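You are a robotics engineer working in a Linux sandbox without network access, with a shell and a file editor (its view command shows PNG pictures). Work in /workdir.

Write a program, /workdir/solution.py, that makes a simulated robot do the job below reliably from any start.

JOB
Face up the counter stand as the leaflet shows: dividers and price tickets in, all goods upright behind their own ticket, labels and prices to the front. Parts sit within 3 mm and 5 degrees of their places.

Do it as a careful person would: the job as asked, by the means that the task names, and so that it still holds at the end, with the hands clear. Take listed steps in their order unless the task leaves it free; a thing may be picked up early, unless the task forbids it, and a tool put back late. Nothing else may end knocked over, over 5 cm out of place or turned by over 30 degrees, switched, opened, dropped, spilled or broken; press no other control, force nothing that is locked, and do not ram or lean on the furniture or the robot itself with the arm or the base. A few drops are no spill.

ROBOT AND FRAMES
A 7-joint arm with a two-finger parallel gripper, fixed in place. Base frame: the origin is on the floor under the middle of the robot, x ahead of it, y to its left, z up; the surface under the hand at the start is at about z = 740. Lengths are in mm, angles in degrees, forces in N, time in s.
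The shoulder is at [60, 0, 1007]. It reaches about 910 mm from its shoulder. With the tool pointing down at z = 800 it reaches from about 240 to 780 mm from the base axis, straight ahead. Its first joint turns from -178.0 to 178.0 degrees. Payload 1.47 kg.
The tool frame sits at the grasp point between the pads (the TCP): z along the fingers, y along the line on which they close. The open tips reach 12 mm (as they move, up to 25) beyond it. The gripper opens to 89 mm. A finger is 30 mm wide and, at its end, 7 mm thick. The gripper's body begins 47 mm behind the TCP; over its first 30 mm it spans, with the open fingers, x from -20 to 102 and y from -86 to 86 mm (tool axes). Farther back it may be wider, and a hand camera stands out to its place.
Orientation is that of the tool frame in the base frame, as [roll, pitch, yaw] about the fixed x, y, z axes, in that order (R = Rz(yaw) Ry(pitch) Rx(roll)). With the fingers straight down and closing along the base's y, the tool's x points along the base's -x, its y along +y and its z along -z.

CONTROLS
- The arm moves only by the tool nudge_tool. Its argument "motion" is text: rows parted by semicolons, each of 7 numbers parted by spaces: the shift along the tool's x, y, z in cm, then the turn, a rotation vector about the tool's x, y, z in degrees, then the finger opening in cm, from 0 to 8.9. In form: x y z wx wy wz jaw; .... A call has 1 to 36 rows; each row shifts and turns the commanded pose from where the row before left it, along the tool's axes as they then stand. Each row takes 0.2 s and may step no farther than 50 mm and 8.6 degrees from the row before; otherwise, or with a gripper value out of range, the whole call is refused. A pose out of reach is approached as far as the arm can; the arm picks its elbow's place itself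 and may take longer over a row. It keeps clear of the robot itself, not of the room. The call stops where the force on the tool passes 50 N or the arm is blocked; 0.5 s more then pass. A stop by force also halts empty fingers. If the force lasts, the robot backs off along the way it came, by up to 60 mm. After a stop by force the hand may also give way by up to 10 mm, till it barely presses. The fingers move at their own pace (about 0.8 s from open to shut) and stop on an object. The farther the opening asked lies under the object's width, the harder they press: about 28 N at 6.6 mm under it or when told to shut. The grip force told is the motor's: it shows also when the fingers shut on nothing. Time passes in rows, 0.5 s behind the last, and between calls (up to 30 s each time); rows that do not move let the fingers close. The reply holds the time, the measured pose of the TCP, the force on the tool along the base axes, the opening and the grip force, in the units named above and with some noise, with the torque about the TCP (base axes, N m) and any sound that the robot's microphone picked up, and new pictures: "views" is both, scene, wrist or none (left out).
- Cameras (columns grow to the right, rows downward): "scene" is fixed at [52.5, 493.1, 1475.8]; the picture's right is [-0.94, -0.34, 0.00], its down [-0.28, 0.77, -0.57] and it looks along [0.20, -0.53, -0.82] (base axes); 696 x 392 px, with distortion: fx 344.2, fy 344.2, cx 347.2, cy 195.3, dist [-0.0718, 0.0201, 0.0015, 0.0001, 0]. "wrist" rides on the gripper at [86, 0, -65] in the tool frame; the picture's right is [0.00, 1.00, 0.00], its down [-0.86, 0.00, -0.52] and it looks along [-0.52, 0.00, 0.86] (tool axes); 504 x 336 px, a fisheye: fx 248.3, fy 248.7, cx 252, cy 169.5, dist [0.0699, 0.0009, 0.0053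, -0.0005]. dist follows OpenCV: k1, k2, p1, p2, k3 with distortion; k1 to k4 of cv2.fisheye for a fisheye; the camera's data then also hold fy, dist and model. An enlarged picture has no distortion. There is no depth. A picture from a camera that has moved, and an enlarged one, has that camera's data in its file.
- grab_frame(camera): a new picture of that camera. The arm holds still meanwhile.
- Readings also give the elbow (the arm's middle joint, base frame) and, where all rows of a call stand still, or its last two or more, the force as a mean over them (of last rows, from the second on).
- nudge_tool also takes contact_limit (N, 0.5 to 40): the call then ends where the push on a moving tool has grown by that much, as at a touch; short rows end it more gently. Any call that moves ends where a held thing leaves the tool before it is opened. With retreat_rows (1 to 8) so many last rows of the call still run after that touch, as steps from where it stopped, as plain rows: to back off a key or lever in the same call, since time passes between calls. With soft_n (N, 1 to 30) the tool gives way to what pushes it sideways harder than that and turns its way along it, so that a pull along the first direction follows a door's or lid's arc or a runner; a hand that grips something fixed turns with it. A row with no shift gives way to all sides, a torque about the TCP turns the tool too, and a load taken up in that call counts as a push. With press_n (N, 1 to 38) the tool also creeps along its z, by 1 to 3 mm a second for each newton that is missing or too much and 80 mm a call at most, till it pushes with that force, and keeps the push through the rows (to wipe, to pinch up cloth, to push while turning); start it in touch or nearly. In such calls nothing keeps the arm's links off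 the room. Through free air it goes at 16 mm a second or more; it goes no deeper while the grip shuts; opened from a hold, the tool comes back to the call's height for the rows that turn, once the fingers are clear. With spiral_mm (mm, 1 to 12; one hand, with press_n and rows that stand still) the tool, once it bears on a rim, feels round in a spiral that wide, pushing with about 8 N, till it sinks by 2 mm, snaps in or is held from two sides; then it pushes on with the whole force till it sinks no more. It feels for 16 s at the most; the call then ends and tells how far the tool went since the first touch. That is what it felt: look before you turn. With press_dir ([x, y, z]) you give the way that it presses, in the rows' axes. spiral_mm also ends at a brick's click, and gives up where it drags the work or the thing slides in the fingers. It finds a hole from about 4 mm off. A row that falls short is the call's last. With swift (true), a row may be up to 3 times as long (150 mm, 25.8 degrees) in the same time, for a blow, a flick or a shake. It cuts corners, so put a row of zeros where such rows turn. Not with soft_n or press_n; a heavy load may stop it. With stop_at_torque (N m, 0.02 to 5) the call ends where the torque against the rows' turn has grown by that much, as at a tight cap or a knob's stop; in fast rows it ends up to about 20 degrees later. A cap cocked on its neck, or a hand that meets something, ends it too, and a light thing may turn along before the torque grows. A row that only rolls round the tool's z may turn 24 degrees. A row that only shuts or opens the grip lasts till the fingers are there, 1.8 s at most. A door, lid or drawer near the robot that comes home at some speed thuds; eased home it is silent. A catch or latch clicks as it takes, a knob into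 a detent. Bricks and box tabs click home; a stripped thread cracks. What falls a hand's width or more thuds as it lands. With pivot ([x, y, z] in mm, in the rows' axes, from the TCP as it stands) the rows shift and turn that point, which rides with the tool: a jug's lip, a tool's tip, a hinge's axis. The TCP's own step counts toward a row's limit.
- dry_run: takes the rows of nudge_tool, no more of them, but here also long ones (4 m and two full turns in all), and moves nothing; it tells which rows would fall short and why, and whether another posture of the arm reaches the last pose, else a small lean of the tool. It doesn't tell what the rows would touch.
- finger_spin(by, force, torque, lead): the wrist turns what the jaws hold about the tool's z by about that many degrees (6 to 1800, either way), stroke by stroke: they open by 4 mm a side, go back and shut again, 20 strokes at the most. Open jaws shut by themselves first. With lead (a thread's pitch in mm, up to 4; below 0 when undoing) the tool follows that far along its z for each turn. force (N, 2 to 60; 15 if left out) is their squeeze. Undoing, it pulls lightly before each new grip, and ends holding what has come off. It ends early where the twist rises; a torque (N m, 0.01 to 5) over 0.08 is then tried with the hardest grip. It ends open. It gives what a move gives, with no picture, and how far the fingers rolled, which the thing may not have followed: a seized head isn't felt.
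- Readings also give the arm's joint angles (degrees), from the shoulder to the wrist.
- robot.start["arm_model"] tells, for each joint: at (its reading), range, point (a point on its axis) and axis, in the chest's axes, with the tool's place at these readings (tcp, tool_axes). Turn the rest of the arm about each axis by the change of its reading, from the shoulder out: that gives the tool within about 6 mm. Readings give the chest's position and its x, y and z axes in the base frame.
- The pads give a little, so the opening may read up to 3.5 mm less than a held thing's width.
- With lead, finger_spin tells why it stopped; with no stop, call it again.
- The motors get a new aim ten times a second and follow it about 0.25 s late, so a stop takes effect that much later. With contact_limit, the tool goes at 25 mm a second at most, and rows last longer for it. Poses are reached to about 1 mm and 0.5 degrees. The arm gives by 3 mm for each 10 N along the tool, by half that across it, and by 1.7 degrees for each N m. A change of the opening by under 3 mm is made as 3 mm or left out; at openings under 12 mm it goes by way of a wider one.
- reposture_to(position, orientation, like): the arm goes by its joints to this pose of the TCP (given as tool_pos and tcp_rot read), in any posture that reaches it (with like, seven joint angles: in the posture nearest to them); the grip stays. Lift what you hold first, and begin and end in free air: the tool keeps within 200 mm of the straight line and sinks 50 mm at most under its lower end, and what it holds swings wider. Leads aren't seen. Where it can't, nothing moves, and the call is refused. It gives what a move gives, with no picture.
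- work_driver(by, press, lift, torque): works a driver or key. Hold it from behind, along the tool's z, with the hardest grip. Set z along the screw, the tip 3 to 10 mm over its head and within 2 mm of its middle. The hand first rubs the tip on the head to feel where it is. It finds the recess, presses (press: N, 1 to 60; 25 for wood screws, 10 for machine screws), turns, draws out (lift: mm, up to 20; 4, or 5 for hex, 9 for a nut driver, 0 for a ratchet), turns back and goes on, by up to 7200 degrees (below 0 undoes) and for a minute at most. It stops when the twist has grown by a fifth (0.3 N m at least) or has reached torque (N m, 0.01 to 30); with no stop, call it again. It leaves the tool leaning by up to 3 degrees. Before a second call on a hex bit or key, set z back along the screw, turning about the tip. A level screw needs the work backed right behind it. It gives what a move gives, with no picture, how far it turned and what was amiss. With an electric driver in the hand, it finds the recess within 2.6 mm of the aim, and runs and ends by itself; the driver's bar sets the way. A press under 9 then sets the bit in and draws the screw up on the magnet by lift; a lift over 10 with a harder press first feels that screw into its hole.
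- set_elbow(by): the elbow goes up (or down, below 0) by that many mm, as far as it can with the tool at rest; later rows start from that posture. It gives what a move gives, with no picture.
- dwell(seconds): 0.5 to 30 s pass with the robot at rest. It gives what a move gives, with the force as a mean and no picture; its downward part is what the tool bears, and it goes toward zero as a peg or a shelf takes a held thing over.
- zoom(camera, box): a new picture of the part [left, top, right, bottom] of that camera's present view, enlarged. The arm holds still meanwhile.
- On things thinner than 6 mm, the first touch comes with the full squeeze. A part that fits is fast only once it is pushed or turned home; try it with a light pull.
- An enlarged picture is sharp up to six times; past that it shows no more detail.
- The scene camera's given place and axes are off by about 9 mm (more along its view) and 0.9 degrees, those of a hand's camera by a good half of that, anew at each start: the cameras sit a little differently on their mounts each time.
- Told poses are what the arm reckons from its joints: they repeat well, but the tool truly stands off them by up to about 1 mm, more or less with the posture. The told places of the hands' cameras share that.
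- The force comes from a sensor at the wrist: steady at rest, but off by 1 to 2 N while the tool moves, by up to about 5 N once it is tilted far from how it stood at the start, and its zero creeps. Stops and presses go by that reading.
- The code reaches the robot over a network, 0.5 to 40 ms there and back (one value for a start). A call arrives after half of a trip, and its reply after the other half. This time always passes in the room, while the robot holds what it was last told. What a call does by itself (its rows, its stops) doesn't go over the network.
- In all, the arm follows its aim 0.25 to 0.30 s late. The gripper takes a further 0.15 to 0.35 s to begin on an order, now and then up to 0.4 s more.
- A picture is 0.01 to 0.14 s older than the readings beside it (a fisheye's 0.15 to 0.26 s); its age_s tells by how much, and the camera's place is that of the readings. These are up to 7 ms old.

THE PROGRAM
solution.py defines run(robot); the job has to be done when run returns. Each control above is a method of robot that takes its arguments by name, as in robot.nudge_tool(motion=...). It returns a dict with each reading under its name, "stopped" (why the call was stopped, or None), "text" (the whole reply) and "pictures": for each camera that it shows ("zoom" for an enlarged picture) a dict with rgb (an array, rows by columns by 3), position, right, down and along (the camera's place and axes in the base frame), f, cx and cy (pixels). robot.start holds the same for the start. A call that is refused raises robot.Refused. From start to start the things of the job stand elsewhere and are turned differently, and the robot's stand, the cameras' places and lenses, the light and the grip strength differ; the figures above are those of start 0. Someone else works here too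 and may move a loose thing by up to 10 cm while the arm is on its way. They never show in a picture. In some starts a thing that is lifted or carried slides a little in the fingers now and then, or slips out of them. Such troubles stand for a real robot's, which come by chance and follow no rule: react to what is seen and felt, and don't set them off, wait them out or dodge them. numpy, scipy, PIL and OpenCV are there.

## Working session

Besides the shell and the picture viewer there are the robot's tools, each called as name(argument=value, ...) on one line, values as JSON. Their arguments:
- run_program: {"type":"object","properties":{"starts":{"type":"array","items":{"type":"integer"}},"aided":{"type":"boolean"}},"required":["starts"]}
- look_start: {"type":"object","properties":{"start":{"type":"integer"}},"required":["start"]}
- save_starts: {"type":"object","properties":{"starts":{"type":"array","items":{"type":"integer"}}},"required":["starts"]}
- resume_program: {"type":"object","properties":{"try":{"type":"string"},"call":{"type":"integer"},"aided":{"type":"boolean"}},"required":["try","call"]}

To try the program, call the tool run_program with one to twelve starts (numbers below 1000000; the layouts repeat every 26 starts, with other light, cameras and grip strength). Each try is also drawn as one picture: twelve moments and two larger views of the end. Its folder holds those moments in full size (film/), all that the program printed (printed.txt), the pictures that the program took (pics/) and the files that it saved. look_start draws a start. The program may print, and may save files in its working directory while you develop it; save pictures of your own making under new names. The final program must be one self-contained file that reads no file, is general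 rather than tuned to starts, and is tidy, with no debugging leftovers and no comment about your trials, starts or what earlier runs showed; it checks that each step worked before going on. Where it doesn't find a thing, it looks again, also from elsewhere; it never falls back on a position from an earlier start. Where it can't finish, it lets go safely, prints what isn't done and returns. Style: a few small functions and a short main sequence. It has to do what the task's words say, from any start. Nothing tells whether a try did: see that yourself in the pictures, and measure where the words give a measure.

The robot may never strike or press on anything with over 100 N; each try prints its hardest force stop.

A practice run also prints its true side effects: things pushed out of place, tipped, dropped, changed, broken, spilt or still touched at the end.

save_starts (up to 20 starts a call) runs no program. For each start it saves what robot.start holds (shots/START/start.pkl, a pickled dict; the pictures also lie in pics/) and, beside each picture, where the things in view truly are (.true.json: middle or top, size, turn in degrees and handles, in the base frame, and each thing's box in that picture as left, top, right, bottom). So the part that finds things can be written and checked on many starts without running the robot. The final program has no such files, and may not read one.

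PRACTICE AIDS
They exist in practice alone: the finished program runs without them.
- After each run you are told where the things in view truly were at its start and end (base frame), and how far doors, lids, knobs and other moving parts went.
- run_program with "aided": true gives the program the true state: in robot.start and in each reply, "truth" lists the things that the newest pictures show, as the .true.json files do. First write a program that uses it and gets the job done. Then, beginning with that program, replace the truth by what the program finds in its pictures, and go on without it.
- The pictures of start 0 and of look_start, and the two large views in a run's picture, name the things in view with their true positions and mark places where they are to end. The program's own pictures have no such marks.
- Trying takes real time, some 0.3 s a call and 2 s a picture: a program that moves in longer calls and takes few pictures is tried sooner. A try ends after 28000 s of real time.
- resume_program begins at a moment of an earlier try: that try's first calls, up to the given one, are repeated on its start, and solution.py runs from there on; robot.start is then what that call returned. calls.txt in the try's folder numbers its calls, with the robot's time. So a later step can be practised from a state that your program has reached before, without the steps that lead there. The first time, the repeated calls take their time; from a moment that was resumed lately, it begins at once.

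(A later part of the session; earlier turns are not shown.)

```bash
cd /workdir/dev; wc -l src/*.py; cat src/a_geom.py src/b_view.py src/c_arm.py
```

```text
  159 src/a_geom.py
  185 src/b_view.py
  206 src/c_arm.py
  196 src/d_kinds.py
  211 src/e_find.py
  128 src/f_move.py
   88 src/g_survey.py
  223 src/h_hand.py
  138 src/i_job.py
 1534 total
import collections
import contextlib
import copy
import dataclasses
import functools
import itertools

import cv2
import numpy as np
from scipy import ndimage, optimize, spatial
from scipy.spatial.transform import Rotation

# ---------------------------------------------------------------- geometry

X, Y, Z = np.eye(3)
inverse = np.linalg.inv


def unit(v):
    v = np.asarray(v, float)
    return v / np.maximum(np.linalg.norm(v, axis=-1, keepdims=True), 1e-9)


def frame(origin=(0, 0, 0), axes=None):
    pose = np.eye(4)
    pose[:3, 3] = origin
    if axes is not None:
        pose[:3, :3] = axes
    return pose


def turn(axis, degrees):
    return frame(axes=cv2.Rodrigues(np.radians(degrees) * np.asarray(axis, float))[0])


def flat(x, y, z, yaw):
    return frame((x, y, z)) @ turn(Z, yaw)


def small(step):
    """The pose for a shift (mm) and a rotation vector (degrees)."""
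    return frame(step[:3], cv2.Rodrigues(np.radians(step[3:6]))[0])


def step_between(a, b):
    """The shift and rotation vector, in the axes of pose a, that lead to pose b."""
    change = inverse(a) @ b
    return np.r_[change[:3, 3], Rotation.from_matrix(change[:3, :3]).as_rotvec(degrees=True)]


def apart(a, b):
    """Distance (mm) and angle (degrees) between two poses."""
    step = step_between(a, b)
    return np.linalg.norm(step[:3]), np.linalg.norm(step[3:])


def put(pose, points):
    """Points given in a pose's axes, in the axes that the pose is given in."""
    return np.asarray(points, float) @ pose[:3, :3].T + pose[:3, 3]


def put_each(poses, points):
    return points @ poses[:, :3, :3].transpose(0, 2, 1) + poses[:, None, :3, 3]


def heading(vector):
    return np.degrees(np.arctan2(vector[1], vector[0]))


def toward(degrees):
    angle = np.radians(degrees)
    return np.stack([np.cos(angle), np.sin(angle), 0 * angle], -1)


def wrap(degrees):
    return (degrees + 180) % 360 - 180


def grid(*axes):
    return np.stack(np.meshgrid(*axes, indexing="ij"), -1).reshape(-1, len(axes)).astype(float)


def row_of_points(a, b, *extras):
    """Rows for points from a to b: the place, the direction from a to b, and the extras."""
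    a, b = np.asarray(a, float), np.asarray(b, float)
    length = np.linalg.norm(b - a)
    count = int(np.clip(length ** 0.7, 1 if length < 2.7 else 5, 24))
    points = a + np.outer((np.arange(count) + 0.75) / (count + 0.5), b - a)
    return np.c_[points, np.tile(np.concatenate([unit(b - a), *extras]), (count, 1))]


class Solid:
    """A convex body, given by its corners."""

    def __init__(self, corners):
        hull = spatial.ConvexHull(np.asarray(corners, float))
        self.triangles = hull.points[hull.simplices]
        self.planes = np.unique(hull.equations.round(5), axis=0)
        self.hull = hull

    def rims(self):
        """Rows for points along the edges: place, direction, and the normals of the two faces that meet."""
        rows, normals = [], self.hull.equations[:, :3]
        for face, (corners, neighbours) in enumerate(zip(self.triangles, self.hull.neighbors)):
            for k, other in enumerate(neighbours):
                if other > face and normals[face] @ normals[other] < 0.9999:
                    rows.append(row_of_points(corners[k - 1], corners[k - 2], normals[face], normals[other]))
        return np.concatenate(rows)

    @functools.cache
    def skin(self, spacing):
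        """Points spread over the surface."""
        points = []
        for corners in self.triangles:
            steps = int(np.ptp(corners, axis=0).max() / spacing * 1.5) + 1
            mix = grid(range(steps + 1), range(steps + 1)) / steps
            points.append(np.c_[mix, 1 - mix.sum(1)][mix.sum(1) < 1.001] @ corners)
        points = np.concatenate([self.triangles.reshape(-1, 3)] + points)
        return points[np.unique((points / spacing).round(), axis=0, return_index=True)[1]]

    def depth(self, points):
        """How far the points lie outside of the body (below zero: inside)."""
        return (points @ self.planes[:, :3].T + self.planes[:, 3]).max(-1)

    def hides(self, points, eye, grow):
        """Whether the body, grown by a margin, stands between each point and the eye."""
        start = points @ self.planes[:, :3].T + self.planes[:, 3] - grow
        end = self.planes[:, :3] @ eye + self.planes[:, 3] - grow
        cross = start / np.where(np.abs(start - end) < 1e-9, 1e-9, start - end)
        enter = np.where((start > 0) & (end <= 0), cross, 0).max(1)
        leave = np.where((start <= 0) & (end > 0), cross, 1).min(1)
        return (enter < leave) & ~((start > 0) & (end > 0)).any(1)


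def box(xs, ys, zs):
    return Solid(grid(xs, ys, zs))


def slab(xs, outline):
    """A prism along x with an outline of (y, z) corners."""
    return Solid([(x, y, z) for x in xs for y, z in outline])


def lathe(outline, step=20):
    """A convex body of revolution about z with an outline of (radius, z) corners."""
    return Solid([r * way + z * Z for r, z in outline for way in toward(np.arange(0, 360, step))])


def clearance(points, bodies):
    """For each set of points, its least distance (up to 40 mm) from the (pose, solids) bodies."""
    least = np.full(points.shape[:-1], 40.0)
    for pose, solids in bodies:
        local = put(inverse(pose), points)
        corners = np.concatenate([solid.triangles.reshape(-1, 3) for solid in solids])
        near = ((local > corners.min(0) - 40) & (local < corners.max(0) + 40)).all(-1)
        for solid in solids if near.any() else ():
            least[near] = np.minimum(least[near], solid.depth(local[near]))
    return least.min(-1)
# ---------------------------------------------------------------- pictures

CAMERA = frame((86.2, -0.2, -64.4), np.c_[Y, unit((-0.8558, 0, -0.5173)), unit((-0.5173, 0, 0.8558))])


class View:
    """A picture of the hand's camera. `told` is the camera's pose as the robot reports it."""

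    def __init__(self, picture, mount, gap):
        rgb = picture["rgb"].astype(np.float32)
        self.log = np.log(cv2.GaussianBlur(rgb, (0, 0), 0.7) + 0.06 * rgb.mean() + 1)
        self.size = np.array(rgb.shape[1::-1])
        self.f = np.array([picture["f"], picture.get("fy", picture["f"])])
        self.centre = np.array([picture["cx"], picture["cy"]])
        self.dist = picture.get("dist")
        axes = Rotation.from_matrix(np.c_[picture["right"], picture["down"], picture["along"]])
        self.told = frame(picture["position"], axes.as_matrix())
        self.tool = self.told @ inverse(CAMERA)
        self.camera = self.told @ mount
        self.gap = gap

    @property
    def eye(self):
        return self.camera[:3, 3]

    def standing_out(self):
        """For each pixel, from 0 to 1, how much it differs from its wider surroundings."""
        around = cv2.medianBlur(np.clip(self.log * 45, 0, 255).astype(np.uint8), 2 * int(min(self.f[0] / 7, 120)) + 1)
        return np.clip(np.linalg.norm(self.log - around / 45, axis=2) / 0.25, 0, 1)

    def pixels(self, points, camera=None):
        local = put(inverse(self.camera if camera is None else camera), points)
        if self.dist is None:
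            return local[..., :2] / np.maximum(local[..., 2:], 1e-3) * self.f + self.centre
        radius = np.linalg.norm(local[..., :2], axis=-1, keepdims=True) + 1e-9
        angle = np.minimum(np.arctan2(radius, local[..., 2:]), 1.6)
        bent = angle * np.polyval([*self.dist[::-1], 1], angle ** 2)
        return local[..., :2] / radius * bent * self.f + self.centre

    def inside(self, pixels, border=2):
        return ((pixels >= border) & (pixels <= self.size - 1 - border)).all(-1)

    def px_per_mm(self, points):
        return self.f[0] / np.linalg.norm(points - self.eye, axis=-1)


def sample(image, pixels):
    """The image's values at an array of pixel positions."""
    rows = pixels.reshape(-1, 2).astype(np.float32)
    padded = np.zeros((-(-len(rows) // 1024) * 1024 or 1024, 2), np.float32)
    padded[:len(rows)] = rows
    values = cv2.remap(image, padded.reshape(-1, 1024, 2), None, cv2.INTER_LINEAR,
                       borderMode=cv2.BORDER_REPLICATE)
    return values.reshape(len(padded), -1)[:len(rows)].reshape(pixels.shape[:-1] + image.shape[2:])


def hidden(points, eye, bodies, grow):
    """Which points are out of sight behind any of the (pose, solids) bodies."""
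    near = points + unit(eye - points) * 0.7
    out = np.zeros(len(points), bool)
    for pose, solids in bodies:
        back = inverse(pose)
        local, local_eye = put(back, near), put(back, eye)
        for solid in solids:
            out |= solid.hides(local, local_eye, grow)
    return out


# ---------------------------------------------------------------- fitting models to edges
# An edge point is a row of 12 numbers: its place, the edge's direction, a direction across the edge,
# and how the colour changes that way (zeros where any change will do).

ANY, LIGHTER, DARKER = np.zeros(3), np.ones(3), -np.ones(3)


def edge(a, b, across, change):
    return row_of_points(a, b, across, unit(change))


def outline(solid, eye, change, creases=True):
    """The edges that a convex solid shows; `change` is the colour's change outward at its silhouette."""
    rims = solid.rims
    first, second = ((unit(eye - rims[:, :3]) * rims[:, k:k + 3]).sum(1) > 0.07 for k in (6, 9))
    sharp = creases & ((rims[:, 6:9] * rims[:, 9:]).sum(1) < 0.7)
    rows = np.c_[rims[:, :6], unit(rims[:, 6:9] + rims[:, 9:]), np.outer(first != second, unit(change))]
    return rows[(first != second) | (first & sharp)]


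def mirrored(edges):
    return np.r_[edges, edges * np.r_[np.tile([-1, 1, 1], 3), np.ones(3)]]


def edge_strength(view, pixels, normal, offsets, change):
    """How strongly the picture shows each edge at offsets (pixels) along its normal."""
    line = pixels[:, None] + offsets[..., None] * normal[:, None]
    along = normal[:, None, ::-1] * (1, -1)
    half = np.maximum(offsets[:, 1] - offsets[:, 0], 1.0)[:, None, None] * normal[:, None]
    slope = np.mean([sample(view.log, line + half + k * along) - sample(view.log, line - half + k * along)
                     for k in (-3, -1, 1, 3)], 0)
    signed = np.where(change.any(1)[:, None], (slope * change[:, None]).sum(2), np.inf)
    return np.minimum(2 * signed, np.linalg.norm(slope, axis=2)) * view.inside(line, 3)


def probe(view, edges, pose, nudged, reach, count=41):
    """Look across the edges, `reach` mm each way.

    Returns for each edge point the offsets looked at (mm), the edge's strength there,
    and how far the edge shifts when the pose changes to each of the nudged ones."""
    points = put(pose, edges[:, :3])
    pixels, scale = view.pixels(points), view.px_per_mm(points)[:, None]
    normal = unit(view.pixels(put(pose, edges[:, :3] + 0.2 * edges[:, 3:6])) - pixels)[:, ::-1] * (1, -1)
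    across = view.pixels(put(pose, edges[:, :3] + 0.2 * edges[:, 6:9])) - pixels
    normal *= np.where((normal * across).sum(1) < 0, -1, 1)[:, None]
    offsets = np.maximum(reach, 2.7 / scale) * np.linspace(-1, 1, count)
    shifts = ((view.pixels(put_each(nudged, edges[:, :3])) - pixels) * normal).sum(2).T / scale
    return offsets, edge_strength(view, pixels, normal, offsets * scale, edges[:, 9:]), shifts


def merits(offsets, strength, shifts):
    """For each edge point and each of its shifts, how well the picture shows an edge there."""
    merit = ndimage.maximum_filter1d(np.sqrt(np.clip(strength - 0.03, 0, 0.3)), 3, axis=1)
    merit = np.pad(ndimage.gaussian_filter1d(merit, 1.0, axis=1), ((0, 0), (1, 1)), "mean")
    index = (shifts / offsets[:, -1:] + 1) * (offsets.shape[1] // 2) + 1.5
    return np.take_along_axis(merit, np.clip(index, 0, offsets.shape[1] + 1).astype(int), 1)


def vote(offsets, strength, slopes, spread, reach):
    """Of many steps tried, the one that lays the most edges on edges of the picture."""
    sizes = np.minimum(spread, 0.8 * reach / (np.percentile(np.abs(slopes), 80, axis=0) + 1e-6))
    tries = np.random.default_rng(0).uniform(-1, 1, (5000, len(sizes)))
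    some = slice(None, None, len(slopes) // 400 + 1)
    merit = merits(offsets[some], strength[some], slopes[some] @ (tries * sizes).T).mean(0)
    return sizes * tries[(merit * (1 - 0.1 * (tries ** 2).mean(1))).argmax()]


def peaks(offsets, strength):
    """The offset of the likeliest edge in each row, and a weight from 0 to 1."""
    inner = strength[:, 1:-1]
    tops = (inner >= strength[:, :-2]) & (inner > strength[:, 2:]) & (inner > 0.04)
    merit = tops * np.sqrt(np.abs(inner)) * (1 - 0.5 * np.linspace(-1, 1, inner.shape[1]) ** 2)
    rows, best = np.arange(len(inner)), merit.argmax(1) + 1
    before, here, after = (strength[rows, best + k] for k in (-1, 0, 1))
    between = np.clip(0.5 * (before - after) / np.minimum(before + after - 2 * here, -1e-6), -0.5, 0.5)
    return offsets[rows, best] + between * offsets[:, -1] / 20, np.clip(here / 0.2, 0, 1) * tops.any(1)


def settle(miss, weight, slopes, state, spread, scale):
    """The step that best takes up the misses (mm), and what is left of them. Outliers count for little.

    Blur makes all things look a little thicker or thinner, which is solved for on the side."""
    slopes, state, spread = np.c_[slopes, scale], np.r_[state, 0], np.r_[spread, 2]
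    trust = min(1.0, 100 / max(weight.sum(), 1)) / np.maximum(scale, 0.3) ** 2
    step = np.zeros(len(state))
    for _ in range(6):
        pull = trust * weight / (1 + ((miss - slopes @ step) / scale) ** 2)
        normal = slopes.T @ (slopes * pull[:, None]) + np.diag((spread / 2) ** -2.0)
        step = np.linalg.solve(normal, slopes.T @ (pull * miss) - state / (spread / 2) ** 2)
    return step[:-1], miss - slopes @ step


def align(edges_in, views, poses_for, spread, reach):
    """Fit unknowns, each within about its spread, so that a model's edges lie on those of the pictures.

    poses_for(unknowns) gives the model's pose for each view and edges_in(view, pose) its edges in sight.
    The first three unknowns are a shift. Returns them all, and the support: the share of the edges
    that bear the shift out, along its worst axis."""
    spread, state = np.asarray(spread, float), np.zeros(len(spread))
    for reach in [r for r in (reach, reach / 2.5) if r > 2.5] + [2.5, 1.5, 1.0, 0.8]:
        nudged = np.array([poses_for(state + 0.01 * d) for d in np.eye(len(state))])
        probes = [probe(view, edges, pose, nudged[:, i], reach)
                  for i, (view, pose) in enumerate(zip(views, poses_for(state)))
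                  if len(edges := edges_in(view, pose))]
        if sum(len(found[0]) for found in probes) < 12:
            return state, 0.0
        offsets, strength, shifts = map(np.concatenate, zip(*probes))
        miss, weight = peaks(offsets, strength)
        if reach > 2.5:
            state = state + vote(offsets, strength, shifts / 0.01, spread, reach)
        else:
            step, miss = settle(miss, weight, shifts / 0.01, state, spread, offsets[:, -1] / 4)
            state = state + step
    found = (weight > 0.25) & (np.abs(miss) < offsets[:, -1] * 0.45)
    bearing = (shifts[:, :3 if spread[2] > 2.9 else 2] / 0.01) ** 2 + 6 / len(found)
    return state, (found @ bearing / bearing.sum(0)).min()
# ---------------------------------------------------------------- the arm

OPEN = 89.0
HAND_BODY = [Solid(np.r_[grid((-22, 22), (-53, 53), [-47]), grid((-36, 36), (-53, 53), (-90, -150))]),
             box((-62, -30), (-25, 25), (-133, -82)),
             lathe([(50, -150), (50, -300)]),
             Solid(np.r_[grid((77, 102), (-15, 15), [-52]), grid((75, 118), (-15, 15), (-75, -110))]),
             box((30, 90), (-6, 6), (-150, -95))]


class Trouble(Exception):
    """A step did not work out; the job goes on from a new look at things."""


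class Lost(Trouble):
    """A thing is not where it was thought to be."""

    def __init__(self, thing):
        super().__init__(f"the {thing.kind.name} is not where it was")
        self.thing = thing


class Missing(Trouble):
    """A thing was looked for everywhere in vain."""


def tip_reach(gap):
    """How far the finger tips reach beyond the TCP at this opening."""
    return np.sqrt(55 ** 2 - (gap / 2 - 10) ** 2) - 29.8


@functools.cache
def fingers(gap):
    """The fingers and their links at an opening, in the tool's axes."""
    pad, tip = gap / 2, tip_reach(gap)
    elbow = (53 + 0.4 * gap, -36 - 0.0042 * gap ** 2)
    outlines = [(15.5, [(pad, tip), (pad + 7, tip), (pad + 7, tip - 40), (pad, tip - 40)]),
                (12, [(pad + 7, tip - 8), (pad + 14, tip - 8), (pad + 17, tip - 55), (pad + 3, tip - 55)]),
                (15, [(pad + 17, tip - 44), elbow, (elbow[0], elbow[1] - 14), (20, -60), (pad + 3, tip - 44)])]
    return [slab((-half, half), [(side * y, z) for y, z in outline]) for half, outline in outlines for side in (1, -1)]


@functools.cache
def hand_points(gap):
    return np.concatenate([s.skin(7) for s in fingers(gap)] + [s.skin(16) for s in HAND_BODY])


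def hand_pose(position, camera_side, lean=0.0):
    """The fingers point down, the camera is toward the heading `camera_side`, and the hand leans that way."""
    return flat(*position, camera_side) @ turn(X, 180) @ turn(Y, -lean)


def look_pose(target, camera_side, lean, distance):
    """The tool's pose that has the camera look at a point, over the fingers, from a distance."""
    pose = hand_pose((0, 0, 0), camera_side, lean)
    return frame(target - put(pose @ CAMERA, unit((0, -0.12, 1)) * distance)) @ pose


class Kinematics:
    """Forward and inverse kinematics for many postures at once; angles in degrees."""

    def __init__(self, start):
        model, chest = start["arm_model"], np.array(start["chest axes"])
        self.rest, self.limits = np.array(model["at"]), np.array(model["range"])
        self.points = np.array(model["point"]) @ chest + start["chest position"]
        self.axes = unit(np.array(model["axis"]) @ chest)
        self.tool = measured_pose(start)
        self.shoulder = self.points[1]

    def forward(self, joints):
        """The tool's poses, and a point on each joint's axis with its direction."""
        pose = np.tile(np.eye(4), (len(joints), 1, 1))
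        points, axes = [], []
        for point, axis, angle in zip(self.points, self.axes, np.radians(joints - self.rest).T):
            points.append(pose[:, :3, :3] @ point + pose[:, :3, 3])
            axes.append(pose[:, :3, :3] @ axis)
            link = np.tile(np.eye(4), (len(joints), 1, 1))
            link[:, :3, :3] = Rotation.from_rotvec(np.outer(angle, axis)).as_matrix()
            link[:, :3, 3] = point - link[:, :3, :3] @ point
            pose = pose @ link
        return pose @ self.tool, np.stack(points, 1), np.stack(axes, 1)

    def solve(self, goals, near=None):
        """Elbow-up postures for the goals (reached from `near`, if given), and which of them are usable."""
        goals = np.asarray(goals).reshape(-1, 4, 4)
        joints = np.tile([0.0, 10, 0, 100, 0, 70, 0], (len(goals), 1))
        joints[:, 0] = heading((goals[:, :3, 3] - self.shoulder).T)
        joints[:, 6] = wrap(joints[:, 0] - heading(goals[:, :3, 1].T) - 90)
        if near is not None:
            joints[:] = near
        for count in range(36):
            poses, points, axes = self.forward(joints)
            twist = Rotation.from_matrix(goals[:, :3, :3] @ poses[:, :3, :3].transpose(0, 2, 1)).as_rotvec()
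            miss = np.c_[(goals[:, :3, 3] - poses[:, :3, 3]) / 300, twist]
            slopes = np.concatenate([np.cross(axes, poses[:, None, :3, 3] - points) / 300, axes], 2)
            liking = np.zeros_like(joints)
            if near is None and count < 30:
                liking[:, 2] = -0.25 * joints[:, 2]
                liking[:, 6] = -2.0 * (count > 8) * (joints[:, 6] - np.clip(joints[:, 6], -150, 150))
            wanted = miss - np.einsum("nji,nj->ni", slopes, np.radians(liking))
            gain = np.linalg.solve(slopes.transpose(0, 2, 1) @ slopes + 1e-3 * np.eye(6), wanted[..., None])
            step = liking + np.degrees(slopes @ gain)[..., 0]
            joints += step * np.minimum(1, 25 / (np.abs(step).max(1, keepdims=True) + 1e-9))
            joints[:, 3] = np.maximum(joints[:, 3], 30)
            if near is None:
                joints[:, 6] = wrap(joints[:, 6])
        free = ((joints > self.limits[:, 0] + 3) & (joints < self.limits[:, 1] - 3)).all(1)
        return joints, free & (np.abs(miss).max(1) < 2e-3) & (joints[:, 3] > 36) & (np.abs(joints[:, 5]) > 12)


def strain(joints):
    """How awkward postures are: a swung-out elbow, a stretched arm, or a wrist near its stops."""
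    return (np.abs(joints[:, 2]) / 30 + np.maximum(np.abs(joints[:, 6]) - 150, 0) / 15
            + np.maximum(55 - joints[:, 3], 0) / 12 + np.maximum(joints[:, 3] - 155, 0) / 10
            + np.maximum(30 - joints[:, 5], 0) / 10 + np.maximum(np.abs(joints[:, 4]) - 90, 0) / 30)


def measured_pose(reading):
    return frame(reading["tool_pos"], Rotation.from_euler("xyz", reading["tcp_rot"], degrees=True).as_matrix())


class Arm:
    """Moves the tool and takes pictures."""

    def __init__(self, robot):
        self.robot, self.reading = robot, robot.start
        self.kinematics = Kinematics(robot.start)
        self.jaw = OPEN
        self.mount = np.eye(4)
        self.wide = View(robot.start["pictures"]["wrist"], self.mount, self.gap)

    @property
    def pose(self):
        return measured_pose(self.reading)

    @property
    def gap(self):
        return round(self.reading["finger_gap"])

    @property
    def joints(self):
        return np.array(self.reading["joint angles"])

    @property
    def force(self):
        return np.array(self.reading["wrist_force"])

    def call(self, control, **arguments):
        try:
            return getattr(self.robot, control)(**arguments)
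        except self.robot.Refused as refusal:
            raise Trouble(f"the robot refused {control}: {refusal}") from refusal

    def send(self, steps, **options):
        """Run steps (mm and degrees, in the tool's axes), then let the arm come to rest."""
        steps = list(steps) + [np.zeros(6)] * 2
        for first in range(0, len(steps), 36):
            rows = [np.r_[step[:3] / 10, step[3:], self.jaw / 10] for step in steps[first:first + 36]]
            motion = "; ".join(" ".join(f"{value:.4f}" for value in row) for row in rows)
            self.reading = self.call("nudge_tool", motion=motion, **options)
            if self.reading["stopped"]:
                return False
        return True

    def glide(self, *goals, stride=25.0, **options):
        """Go straight from pose to pose, `stride` mm a row. Returns whether nothing stopped the move."""
        stations = [self.pose]
        for goal in goals:
            start, whole = stations[-1], step_between(stations[-1], goal)
            count = int(max(np.linalg.norm(whole[:3]) / stride, np.linalg.norm(whole[3:]) / 6)) + 1
            stations += [start @ small(whole * k / count) for k in range(1, count + 1)]
        return self.send([step_between(a, b) for a, b in itertools.pairwise(stations)], **options)

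    def set_jaw(self, opening):
        self.jaw = float(np.clip(opening, 0, OPEN))
        self.send([np.zeros(6)] * (3 + int(abs(self.jaw - self.gap) / 25)))

    def swing(self, joints, leg=50.0):
        """Go by the joints to a posture, in legs of so many degrees, or shorter ones where these are refused."""
        start = self.joints
        legs = int((np.abs(joints - start) * (1, 1, 1, 1, 1, 1, 0.62)).max() / leg) + 1
        for posture in np.linspace(start, joints, legs + 1)[1:]:
            goal = self.kinematics.forward(posture[None])[0][0]
            orientation = Rotation.from_matrix(goal[:3, :3]).as_euler("xyz", degrees=True)
            try:
                self.reading = self.call("reposture_to", position=goal[:3, 3].tolist(),
                                         orientation=orientation.tolist(), like=posture.tolist())
            except Trouble:
                if leg < 10:
                    raise
                return self.swing(joints, leg / 2.5)
            self.check()

    def check(self):
        if self.reading["stopped"]:
            raise Trouble(f"a move was stopped: {self.reading['stopped']}")

    def snap(self, points=None):
        """A picture of the whole view, or an enlarged one of the part that holds these points."""
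        if points is None:
            return View(self.call("grab_frame", camera="wrist")["pictures"]["wrist"], self.mount, self.gap)
        pixels = self.wide.pixels(points, self.pose @ CAMERA @ self.mount)
        size = self.wide.size
        low, high = np.clip(pixels.min(0) - 6, 0, size - 40), np.clip(pixels.max(0) + 6, 40, size)
        corners = np.r_[low, np.maximum(high, low + 40)].astype(int).tolist()
        return View(self.call("zoom", camera="wrist", box=corners)["pictures"]["zoom"], self.mount, self.gap)
```

```bash
cd /workdir/dev; cat src/d_kinds.py src/e_find.py
```

```text
# ---------------------------------------------------------------- the things of the job
# Each stands on its origin with z up. Goods and the stand have their front toward -y; plates are thin along x.
# A way in is a list of poses, relative to the place, each with how far short of it a touch may end the move.

TABLE = 740.0
RACK = 21  # The racks hide the plates up to this height.
WHITE = np.log([235.0, 235, 235])


def chroma(colour):
    """A log colour without its brightness."""
    return colour - colour.mean(-1, keepdims=True)


Grip = collections.namedtuple("Grip", "pose width cost")


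def grip_at(tip, camera_side, lean, width, cost):
    """The grip that has the finger tips at this point when they are shut on this width."""
    return Grip(hand_pose(tip, camera_side, lean) @ frame(-tip_reach(width) * Z), width, cost)


class Stand:
    name, colour, middle = "stand", np.log([40.0, 115, 75]), 55 * Z
    rests, turns, marks = [frame()], [0], grid((-60, 60), [40], [30])
    solids = [box((-140, 140), (-80, 80), (0, 12)), box((-140, 140), (-80, -77.5), (0, 15.2)),
              box((-140, 140), (-68, -64), (0, 23)), box((-140, 140), (76, 80), (0, 124.5)),
              *[slab((side * 136.3, side * 139.7), [(-64, 0), (-64, 30), (16, 86), (76, 86), (76, 0)])
                for side in (1, -1)],
              *[box((x - 31.2, x + 31.2), (6.3, 76), (0, 54)) for x in (-102, -34, 34, 102)]]
    faces = np.c_[grid(range(-130, 131, 10), [75.9], (62, 75, 88)), np.tile(-Y, (81, 1))]

    def __init__(self):
        green = WHITE - self.colour
        self.header = mirrored(np.r_[edge((0, 75.8, 93.3), (134, 75.8, 93.3), -Z, green),
                                     edge((0, 75.8, 122.8), (134, 75.8, 122.8), Z, green),
                                     edge((135.9, 75.8, 95), (135.9, 75.8, 121), X, green),
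                                     edge((0, 80, 125), (138, 80, 125), Z - Y, LIGHTER)])
        self.wall = box((-140.1, 140.1), (75.9, 80.1), (0, 125))
        rows = [edge((0, -67.8, 23.15), (134, -67.8, 23.15), Y + Z, LIGHTER),
                edge((0, -63.8, 23.15), (134, -63.8, 23.15), Z - Y, LIGHTER),
                edge((0, -80.5, 15.7), (138, -80.5, 15.7), Y + Z, ANY)]
        for x, side in ((2.4, 1), (65.6, -1), (70.4, 1)):
            rows += [edge((x, 9, 54.65), (x, 72, 54.65), side * X + Z, LIGHTER),
                     edge((x, 6, 16), (x, 6, 50), side * X, LIGHTER)]
        for x in (34, 102):
            rows += [edge((x - 26, 6, 56.6), (x + 26, 6, 56.6), Y + Z, ANY),
                     edge((x - 24, -71.7, 14), (x + 24, -71.7, 14), Y + Z, LIGHTER),
                     edge((x - 24, -76.05, 14), (x + 24, -76.05, 14), Z - Y, LIGHTER)]
            rows += [edge((x + 26.5 * side, -75.3, 14), (x + 26.5 * side, -72.5, 14), Z + side * X, LIGHTER)
                     for side in (1, -1)]
        for x, side in ((140.05, -1), (136.4, 1)):
            rows += [edge((x, 20, 86.4), (x, 72, 86.4), side * X + Z, LIGHTER),
                     edge((x, -60, 33.7), (x, 12, 83.55), side * X + Z, LIGHTER)]
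        self.rows = mirrored(np.concatenate(rows))

    def edges(self, eye, printed):
        return np.r_[self.rows, self.header if eye[1] < 60 else outline(self.wall, eye, ANY, False)]

    def pattern(self, rest):
        """Points in the thing, points just beside them outside of it, and which of the first are coloured."""
        header = grid(np.linspace(-128, 128, 9), [75.8], (100, 116))
        ends = grid((-128, 128), [75.8], (100, 108, 116))
        return (np.r_[header, ends], np.r_[header + (header - (0, 75.8, 108)) * (0, 0, 2.5), ends * (1.15, 1, 1)],
                np.ones(24, bool))


class Part:
    """What dividers, tickets and goods share."""

    def pattern(self, rest):
        """Points in the thing, points just beside them outside of it, and which of the first are coloured."""
        up = rest[2, :3]
        solids = self.outlined[:1] if up[2] > 0.9 else self.outlined
        rims = [outline(solid, 3000 * up + self.middle + (9, 7, 5), ANY, False) for solid in solids]
        rims = [rows[(rows[:, 6:9] @ up > -0.1) & (np.abs(rows[:, 3:6] @ up) < 0.8)] for rows in rims]
        rims = [rows[::len(rows) // 16 + 1] for rows in rims]
        rows = np.concatenate(rims)
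        outward = unit(rows[:, 6:9] - np.outer(rows[:, 6:9] @ up, up))
        inner = rows[:, :3] - min(5, self.width / 2) * outward - up
        return inner, rows[:, :3] + self.margin * outward, np.arange(len(rows)) < len(rims[0])


class Plate(Part):
    """A divider, or a ticket with a white price field on its +x face."""
    rests, margin, marks = [frame(5 * Z)], 13, grid([0], (-20, 20), [28])

    def __init__(self, name, colour, width, corners, tips, way_in, price=None):
        self.name, self.colour, self.width, self.price = name, np.log(colour), width, price
        self.solids = self.outlined = [slab((-width / 2, width / 2), corners)]
        self.middle = self.solids[0].hull.points.mean(0)
        self.way_in = way_in
        self.turns = (0, 180) if price else (0,)
        face = grid([width / 2], range(-24, 25, 2), np.arange(17, 37, 1.5))
        self.faces = np.concatenate([np.c_[face, np.tile(X, (len(face), 1))] * (s, s, 1, s, s, 1) for s in (1, -1)])
        self.grips = [grip_at((0, y, z + abs(lean) / 4), side, lean, width, abs(lean) / 10)
                      for side, (y, z) in zip((90, -90), tips) for lean in range(-30, 31, 10)]

    def paint(self, points):
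        half, low, high = self.price
        field = (points[:, 0] > 0) & (np.abs(points[:, 1]) < half) & (points[:, 2] > low) & (points[:, 2] < high)
        return np.where(field[:, None], 0.7 * WHITE + 0.3 * self.colour, self.colour)

    def edges(self, eye, printed):
        rows = [outline(self.solids[0], eye, -chroma(self.colour))]
        if printed and unit(eye - self.middle)[0] > 0.2:
            half, low, high = self.price
            corners = np.array([(self.width / 2, y, z) for y, z in ((-half, low), (-half, high), (half, high), (half, low))])
            rows += [edge(a, b, np.cross(b - a, X), self.colour - WHITE) for a, b in zip(corners, np.roll(corners, 1, 0))]
        return np.concatenate(rows)


class Good(Part):
    """A jar or a bottle: a coloured cap, a coloured label with a white field in front and a white label behind."""
    turns, margin = range(0, 360, 3), 6
    way_in = [(frame(18 * Z), 0), (frame(-2.5 * Z), 8)]

    def __init__(self, name, colour, filling, body, cap, labels, name_span):
        """Labels are given as bottom, top and half of the angle that they span."""
        self.name, self.colour, self.filling = name, np.log(colour), np.log(filling)
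        self.labels, self.name_span = labels, name_span
        self.radius, (cap_radius, height) = body[0][0], cap[-1]
        self.width, self.middle, self.marks = 2 * self.radius, height / 2 * Z, np.outer((0.4, 0.9), height * Z)
        self.solids, self.outlined = ([lathe(cap, step), lathe(body, step)] for step in (20, 5))
        self.rests = [frame(3 * Z), frame((self.radius + 3) * Z) @ turn(Y, 90)]
        angle, z = grid(range(0, 360, 3), np.arange(labels[0][0] + 1, labels[0][1] - 1, 1.5)).T
        self.faces = np.c_[(self.radius + 0.3) * toward(angle) + np.outer(z, Z), toward(angle)]
        self.grips = [grip_at((height - depth) * Z, side, lean, 2 * cap_radius, abs(lean) / 10 + 6 - depth / 5)
                      for depth in (29, 22, 15) for side in range(0, 360, 15) for lean in (-32, -22, -11, 0, 11, 22, 32)]
        self.grips += [grip_at(0.42 * height * Z - 5 * toward(side), side, lean, self.width, 5)
                       for side in range(0, 360, 10) for lean in (40, 50)]

    def paint(self, points):
        angle, z = wrap(heading(points.T) + 90), points[:, 2]
        label, field, back = self.labels
        low, high = field[:2]
        writing = [(label, 0), (field, 1), ((low + 3.8, high - 3.7, 43), 0.65), ((high + 4.1, high + 9.4, 33), 0.4),
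                   ((low - 8.5, low - 2.2, self.name_span), 0.45), ((low - 15.6, low - 11.4, 18), 0.25)]
        patches = [(0, patch, white * WHITE + (1 - white) * self.colour) for patch, white in writing]
        patches += [(180, back, WHITE), (180, (back[0] + 3, back[0] + 16, 28), WHITE - 0.6),
                    (180, (back[1] - 9, back[1] - 4, 28), WHITE - 0.4)]
        colours = np.tile(self.filling, (len(points), 1))
        for middle, (bottom, top, half), colour in patches:
            colours[(np.abs(wrap(angle - middle)) < half) & (z > bottom) & (z < top)] = colour
        return colours

    def edges(self, eye, printed):
        body = outline(self.outlined[1], eye, ANY, False)
        cap = outline(self.outlined[0], eye, ANY if printed else -chroma(self.colour), False)
        rows = [cap, body[np.abs(body[:, 5]) > 0.5]]
        changes = (-chroma(self.colour), self.colour - WHITE, DARKER)
        for (low, high, half), middle, change in zip(self.labels, (-90, -90, 90), changes) if printed else ():
            angles = middle + np.arange(8 - half, half - 7, 5)
            border = [np.c_[self.radius * toward(angles) + z * Z, toward(angles + 90),
                            np.tile(np.r_[side * Z, unit(change)], (len(angles), 1))]
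                      for z, side in ((low, -1), (high, 1))]
            for side in (1, -1):
                foot = self.radius * toward(middle + side * half)
                border.append(edge(foot + (low + 3) * Z, foot + (high - 3) * Z,
                                   toward(middle + side * (half + 90)), change))
            border = np.concatenate(border)
            rows.append(border[(unit(border[:, :2]) * unit(eye[:2] - border[:, :2])).sum(1) > 0.25])
        return np.concatenate(rows)


def bottle(name, colour, filling):
    return Good(name + " bottle", colour, filling, [(23.1, 0), (23.1, 99), (12, 123)], [(14.9, 130.5), (14.9, 149.2)],
                [(34.3, 90.8, 72.6), (52.4, 76.2, 58.8), (39.2, 80.2, 39.5)], 51)


def jar(name, colour, name_span):
    return Good(name + " jar", colour, (190, 190, 190), [(25.1, 0), (25.1, 81)], [(25.6, 86.5), (25.6, 101.3)],
                [(20.3, 75.9, 72), (38.4, 62.1, 58.3), (26, 66, 40)], name_span)


def ticket(name, colour):
    return Plate(name + " ticket", colour, 3, grid((-26, 26), (0, 38)), [(0, 20.5)] * 2,
                 [(frame(18 * Z), 0), (frame(-0.5 * Z), 5.5)], price=(15.7, 11.3, 26))


TEAL, ORANGE, BLUE, RED = (45, 115, 130), (215, 145, 50), (70, 110, 210), (195, 70, 60)
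STAND = Stand()
DIVIDER = Plate("divider", (110, 152, 129), 4, [(-69, 0), (69, 0), (69, 85), (10, 85), (-69, 30)], [(14, 50), (24, 56)],
                [(frame((0, 69 + y, z)) @ turn(X, 3) @ frame(-69 * Y), short)
                 for y, z, short in ((-3, 58, 0), (1.5, 8, 22))])
TICKETS = [ticket("soy sauce", TEAL), ticket("vinegar", ORANGE), ticket("sugar", BLUE), ticket("salt", RED)]
GOODS = [bottle("soy sauce", TEAL, (55, 55, 55)), bottle("vinegar", ORANGE, (115, 85, 55)),
         jar("sugar", BLUE, 42), jar("salt", RED, 30)]

# The leaflet's steps in their order: what goes where on the stand. In a row the low jars go in before the bottles.
Place = dataclasses.make_dataclass("Place", ["name", "kind", "pose"], eq=False)
LANES = (-102, -34, 34, 102)
PLACES = ([Place(f"divider {k + 1}", DIVIDER, flat(x, 6, 12, 0)) for k, x in enumerate((-68, 0, 68))]
          + [Place(kind.name, kind, flat(x, -73.9, 6, -90)) for kind, x in zip(TICKETS, LANES)]
          + [Place(f"{row} {GOODS[k].name}", GOODS[k], flat(LANES[k], y, z, 0))
             for row, y, z in (("back", 41, 57), ("front", -29, 12)) for k in (2, 3, 1, 0)])
# ---------------------------------------------------------------- finding and measuring

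FOUND = 0.06  # The least merit of a find.
SEEN = 0.5  # The least share of a thing's edges that a picture has to bear out.


class Thing:
    """A thing of the job and what is known of it."""

    def __init__(self, kind, pose):
        self.kind, self.pose = kind, pose
        self.faced = False
        self.held = False
        self.disturbed = False
        self.place = None
        self.taken_from = None
        self.views = []

    @property
    def upright(self):
        return self.pose[2, 2] > 0.8

    @property
    def middle(self):
        return put(self.pose, self.kind.middle)

    @property
    def body(self):
        return self.pose, self.kind.solids

    def corners(self, margin):
        """The corners of a box round the thing."""
        points = np.concatenate([solid.hull.points for solid in self.kind.solids])
        return put(self.pose, grid(*zip(points.min(0) - margin, points.max(0) + margin)))


def in_sight(view, points, thing, pose, others):
    """Which of these points of a thing the picture shows."""
    points = put(pose, points)
    return (view.inside(view.pixels(points), 5) & ~hidden(points, view.eye, [(pose, thing.kind.solids)], -0.3)
            & ~hidden(points, view.eye, others, 0.5)
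            & ~hidden(points, view.eye, [(view.tool, fingers(view.gap) + HAND_BODY[:1])], 0 if thing.held else 4))


def edges_in_sight(thing, others, view, pose):
    edges = thing.kind.edges(put(inverse(pose), view.eye), thing.faced)
    if isinstance(thing.kind, Plate) and thing.upright:
        edges = edges[put(pose, edges[:, :3])[:, 2] > TABLE + RACK]
        alike = [body for body in others if body[1] is thing.kind.solids]
        edges[hidden(3 * put(pose, edges[:, :3]) - 2 * view.eye, view.eye, alike, 0), 9:] = ANY
    return edges[in_sight(view, edges[:, :3], thing, pose, others)]


def faces_in_sight(thing, view, others):
    faces = thing.kind.faces
    ray = unit(put(inverse(thing.pose), view.eye) - faces[:, :3])
    facing = (ray * faces[:, 3:]).sum(1) > np.maximum(0.45 * np.linalg.norm(ray[:, :2], axis=1), 0.15)
    return faces[facing & in_sight(view, faces[:, :3], thing, thing.pose, others), :3]


def read_print(thing, view, others):
    """Turn the thing about its axis so that its labels or its price lie as in the picture, if that is clear.

    A thing that has been put in its place is taken to face the right way unless the picture speaks against it."""
    points, turns = faces_in_sight(thing, view, others), np.array(thing.kind.turns)
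    if len(turns) < 2 or len(points) < 120:
        return
    columns = np.unique(points[:, :2].round(1), axis=0, return_inverse=True)[1].ravel()

    def contrasts(colours):
        """Shade and gloss change round a thing, so brightness counts only within each upright line."""
        light = colours.mean(1)
        light -= (np.bincount(columns, light) / np.bincount(columns))[columns]
        values = np.r_[light, 0.75 * chroma(colours - colours.mean(0)).ravel()]
        return values / np.sqrt(values @ values + 0.05 ** 2 * len(light))

    blurred = cv2.GaussianBlur(view.log, (0, 0), 0.7 * view.px_per_mm(thing.middle))
    seen = contrasts(sample(blurred, view.pixels(put(thing.pose, points))))
    scores = np.array([seen @ contrasts(thing.kind.paint(put(turn(Z, -angle), points))) for angle in turns])
    best, behind = turns[scores.argmax()], scores.max() - scores
    as_placed = thing.place and behind[0] < 0.05
    clear = (behind >= np.clip((np.abs(wrap(turns - best)) - 15) / 250, 0, 0.08)).all()
    if scores.max() > 0.25 and (as_placed or clear):
        thing.pose, thing.faced = thing.pose @ turn(Z, 0 if as_placed else best), True


def fit(thing, views, others, axes, spread):
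    """Move the thing, within a spread along and about these axes, to where its edges are. Returns their support.

    Edges close by are taken unless those farther off bear it out clearly better."""
    start = inverse(axes) @ thing.pose
    near, far = (align(functools.partial(edges_in_sight, thing, others), views,
                       lambda step: [axes @ small(step) @ start] * len(views), spread, reach)
                 for reach in (0, max(1.3 * max(spread[:3]), spread[4])))
    step, support = far if far[1] > near[1] + 0.05 else near
    thing.pose = axes @ small(step) @ start
    return support


def slide(thing, view, others, axes):
    """Let a held thing slide down, and swing about the y of these axes, as far as the picture suggests.

    Long slides and wide swings are unlikely, except that a divider's nose sinks as it slides."""
    edges = edges_in_sight(thing, others, view, thing.pose)
    if not len(edges):
        return
    drops, swings = grid(np.arange(-1, 22, 0.5), np.arange(-9, 9.1, 0.5)).T
    poses = np.array([axes @ small([0, 0, -drop, 0, swing, 0]) @ inverse(axes) @ thing.pose
                      for drop, swing in zip(drops, swings)])
    nose_down = (thing.kind is DIVIDER) & (swings * (thing.pose[:3, 0] @ axes[:3, 1]) > 0)
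    odd_swing = np.maximum(np.abs(swings) - np.abs(drops) * np.where(nose_down, 0.5, 0.15), 0)
    doubt = 0.01 * np.clip(drops, 0, 2) + 0.004 * (drops + np.abs(swings)) + 0.03 * odd_swing
    offsets, strength, shifts = probe(view, edges, thing.pose, poses, 24, 161)
    thing.pose = poses[np.argmax(np.average(merits(offsets, strength, shifts), 0, shifts.std(1)) - doubt)]


def measure_resting(thing, views, others, reach):
    """Measure a thing that rests within `reach` mm of where it is thought to be. Returns the support."""
    axes = flat(*thing.middle, heading(thing.pose[:3, 0 if thing.upright else 2]))
    rolls = 0.01 if thing.upright or not thing.faced else 6
    turns = 0.01 if isinstance(thing.kind, Good) and thing.upright and not thing.faced else min(reach + 2, 8)
    height = 0.3 if thing.place or isinstance(thing.kind, Plate) else reach / 3
    spread = np.array((reach, reach, height, rolls, 0.01, turns))
    if thing.place and isinstance(thing.kind, Plate):
        spread = np.array((1, 1, reach, reach / 2, 1.5, 0.7))
    askew = copy.copy(thing)
    support = fit(thing, views, others, axes, spread)
    if thing.disturbed:
        tips = (0, 0, 1.5, 1.2, 0.6, 0) if thing.upright else (0, 0, 2, 0, 2, 0)
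        for _ in range(2):
            freer = fit(askew, views, others, axes, np.maximum(spread, reach * np.array(tips)))
        if freer > support + 0.1:
            thing.pose, support = askew.pose, freer
    return support


def colour_map(view, kind, white, bodies):
    """For each pixel its colour and how much it stands out as the kind's; NaN on the bodies and the fingers."""
    wanted, shown = chroma(kind.colour), chroma(view.log - white)
    along = shown @ unit(wanted)
    aside = np.linalg.norm(shown - along[..., None] * unit(wanted), axis=2) / (0.3 * np.abs(along) + 0.03)
    like = np.clip(2.5 * along / np.linalg.norm(wanted) - 0.5, 0, 1) / (1 + aside ** 4) * view.standing_out
    if isinstance(kind, Plate):
        like = ndimage.maximum_filter(like, 2 * round(view.f[0] / 250) + 1)
    mask = np.pad(np.zeros(view.size[::-1] - 2, np.uint8), 1, constant_values=1)
    for pose, solids in [(view.tool, fingers(view.gap))] + bodies:
        for solid in solids:
            pixels = view.pixels(put(pose, solid.skin(20)))
            if view.inside(pixels).any():
                cv2.fillConvexPoly(mask, cv2.convexHull(np.clip(pixels, -4000, 4000).astype(np.int32)), 1)
    return np.where(cv2.dilate(mask, None)[..., None], np.nan, np.dstack([view.log, like])).astype(np.float32)


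def known_mean(values, doubt):
    """The mean over the first and last axes of the values that are known, drawn toward zero where few are."""
    return np.nansum(values, (0, -1)) / (np.isfinite(values).sum((0, -1)) + doubt * values.shape[-1])


def likeness(maps, spots, inner, outer, coloured):
    """How well the pictures show a pattern, coloured within and different without, at each spot."""
    within, differs = np.full((2, len(maps), len(spots), len(inner)), np.nan)
    for k, (view, image) in enumerate(maps):
        near = view.inside(view.pixels(spots + inner.mean(0)), -40)
        inside, outside = (sample(image, view.pixels(spots[near, None] + points)) for points in (inner, outer))
        contrast = np.minimum(np.linalg.norm((inside - outside)[..., :3], axis=2) / 0.4, 1)
        within[k, near] = inside[..., 3]
        differs[k, near] = np.where(coloured, 1 - outside[..., 3] * (1 - 0.7 * contrast), contrast)
    return known_mean(within[..., coloured], 0.4) * known_mean(differs, 0.05) ** 2


def guesses(kind, maps):
    """Poses at which the pictures show the kind's colour in the kind's shape, with a score, the best first."""
    area = grid(np.arange(-300, 950, 4), np.arange(-900, 900, 4), [TABLE])
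    area = area[np.hypot(area[:, 0] - 60, area[:, 1]) < 880]
    scores, poses = [], []
    for rest in kind.rests:
        inner, outer, coloured = kind.pattern(rest)
        inner, outer = put(rest, inner), put(rest, outer)
        key = inner[coloured].mean(0)
        shown = known_mean(np.array([sample(image, view.pixels(area + key[2] * Z))[:, 3:] for view, image in maps]), 0.4)
        order = np.argsort(-shown)[:4000]
        spots = area[order[shown[order] > 0.2]]
        for yaw in [0] if isinstance(kind, Good) and rest[2, 2] > 0.9 else range(0, 360, 4):
            turned = turn(Z, yaw) @ frame(-key * (1, 1, 0))
            scores.append(likeness(maps, spots, put(turned, inner), put(turned, outer), coloured))
            poses.append(np.tile(turned @ rest, (len(spots), 1, 1)))
            poses[-1][:, :3, 3] += spots
    scores, poses = np.concatenate(scores), np.concatenate(poses)
    marks = put_each(poses, kind.marks)
    while len(scores) and scores.max() > 0.08:
        best = scores.argmax()
        yield scores[best], poses[best]
        scores[np.linalg.norm(marks - marks[best], axis=2).max(1) < 20] = 0


def find(kind, views, white, known, reach=8):
    """The things of a kind that the pictures seem to show besides the known things, with a merit, the best first."""
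    alike = [thing.body for thing in known if unit(chroma(thing.kind.colour)) @ unit(chroma(kind.colour)) > 0.9]
    bodies = [thing.body for thing in known]
    maps = [(view, colour_map(view, kind, white, alike)) for view in views]
    found = []
    for score, pose in itertools.islice(guesses(kind, maps), 7):
        thing = Thing(kind, pose)
        merit = score ** 2 * measure_resting(thing, views, bodies, reach) * (1 if thing.upright else 0.65)
        if merit > FOUND and clearance(put(thing.pose, kind.marks)[None], bodies)[0] > 5:
            found.append((merit, thing))
    return best_first(found)


def best_first(found):
    return sorted(found, key=lambda pair: -pair[0])
```

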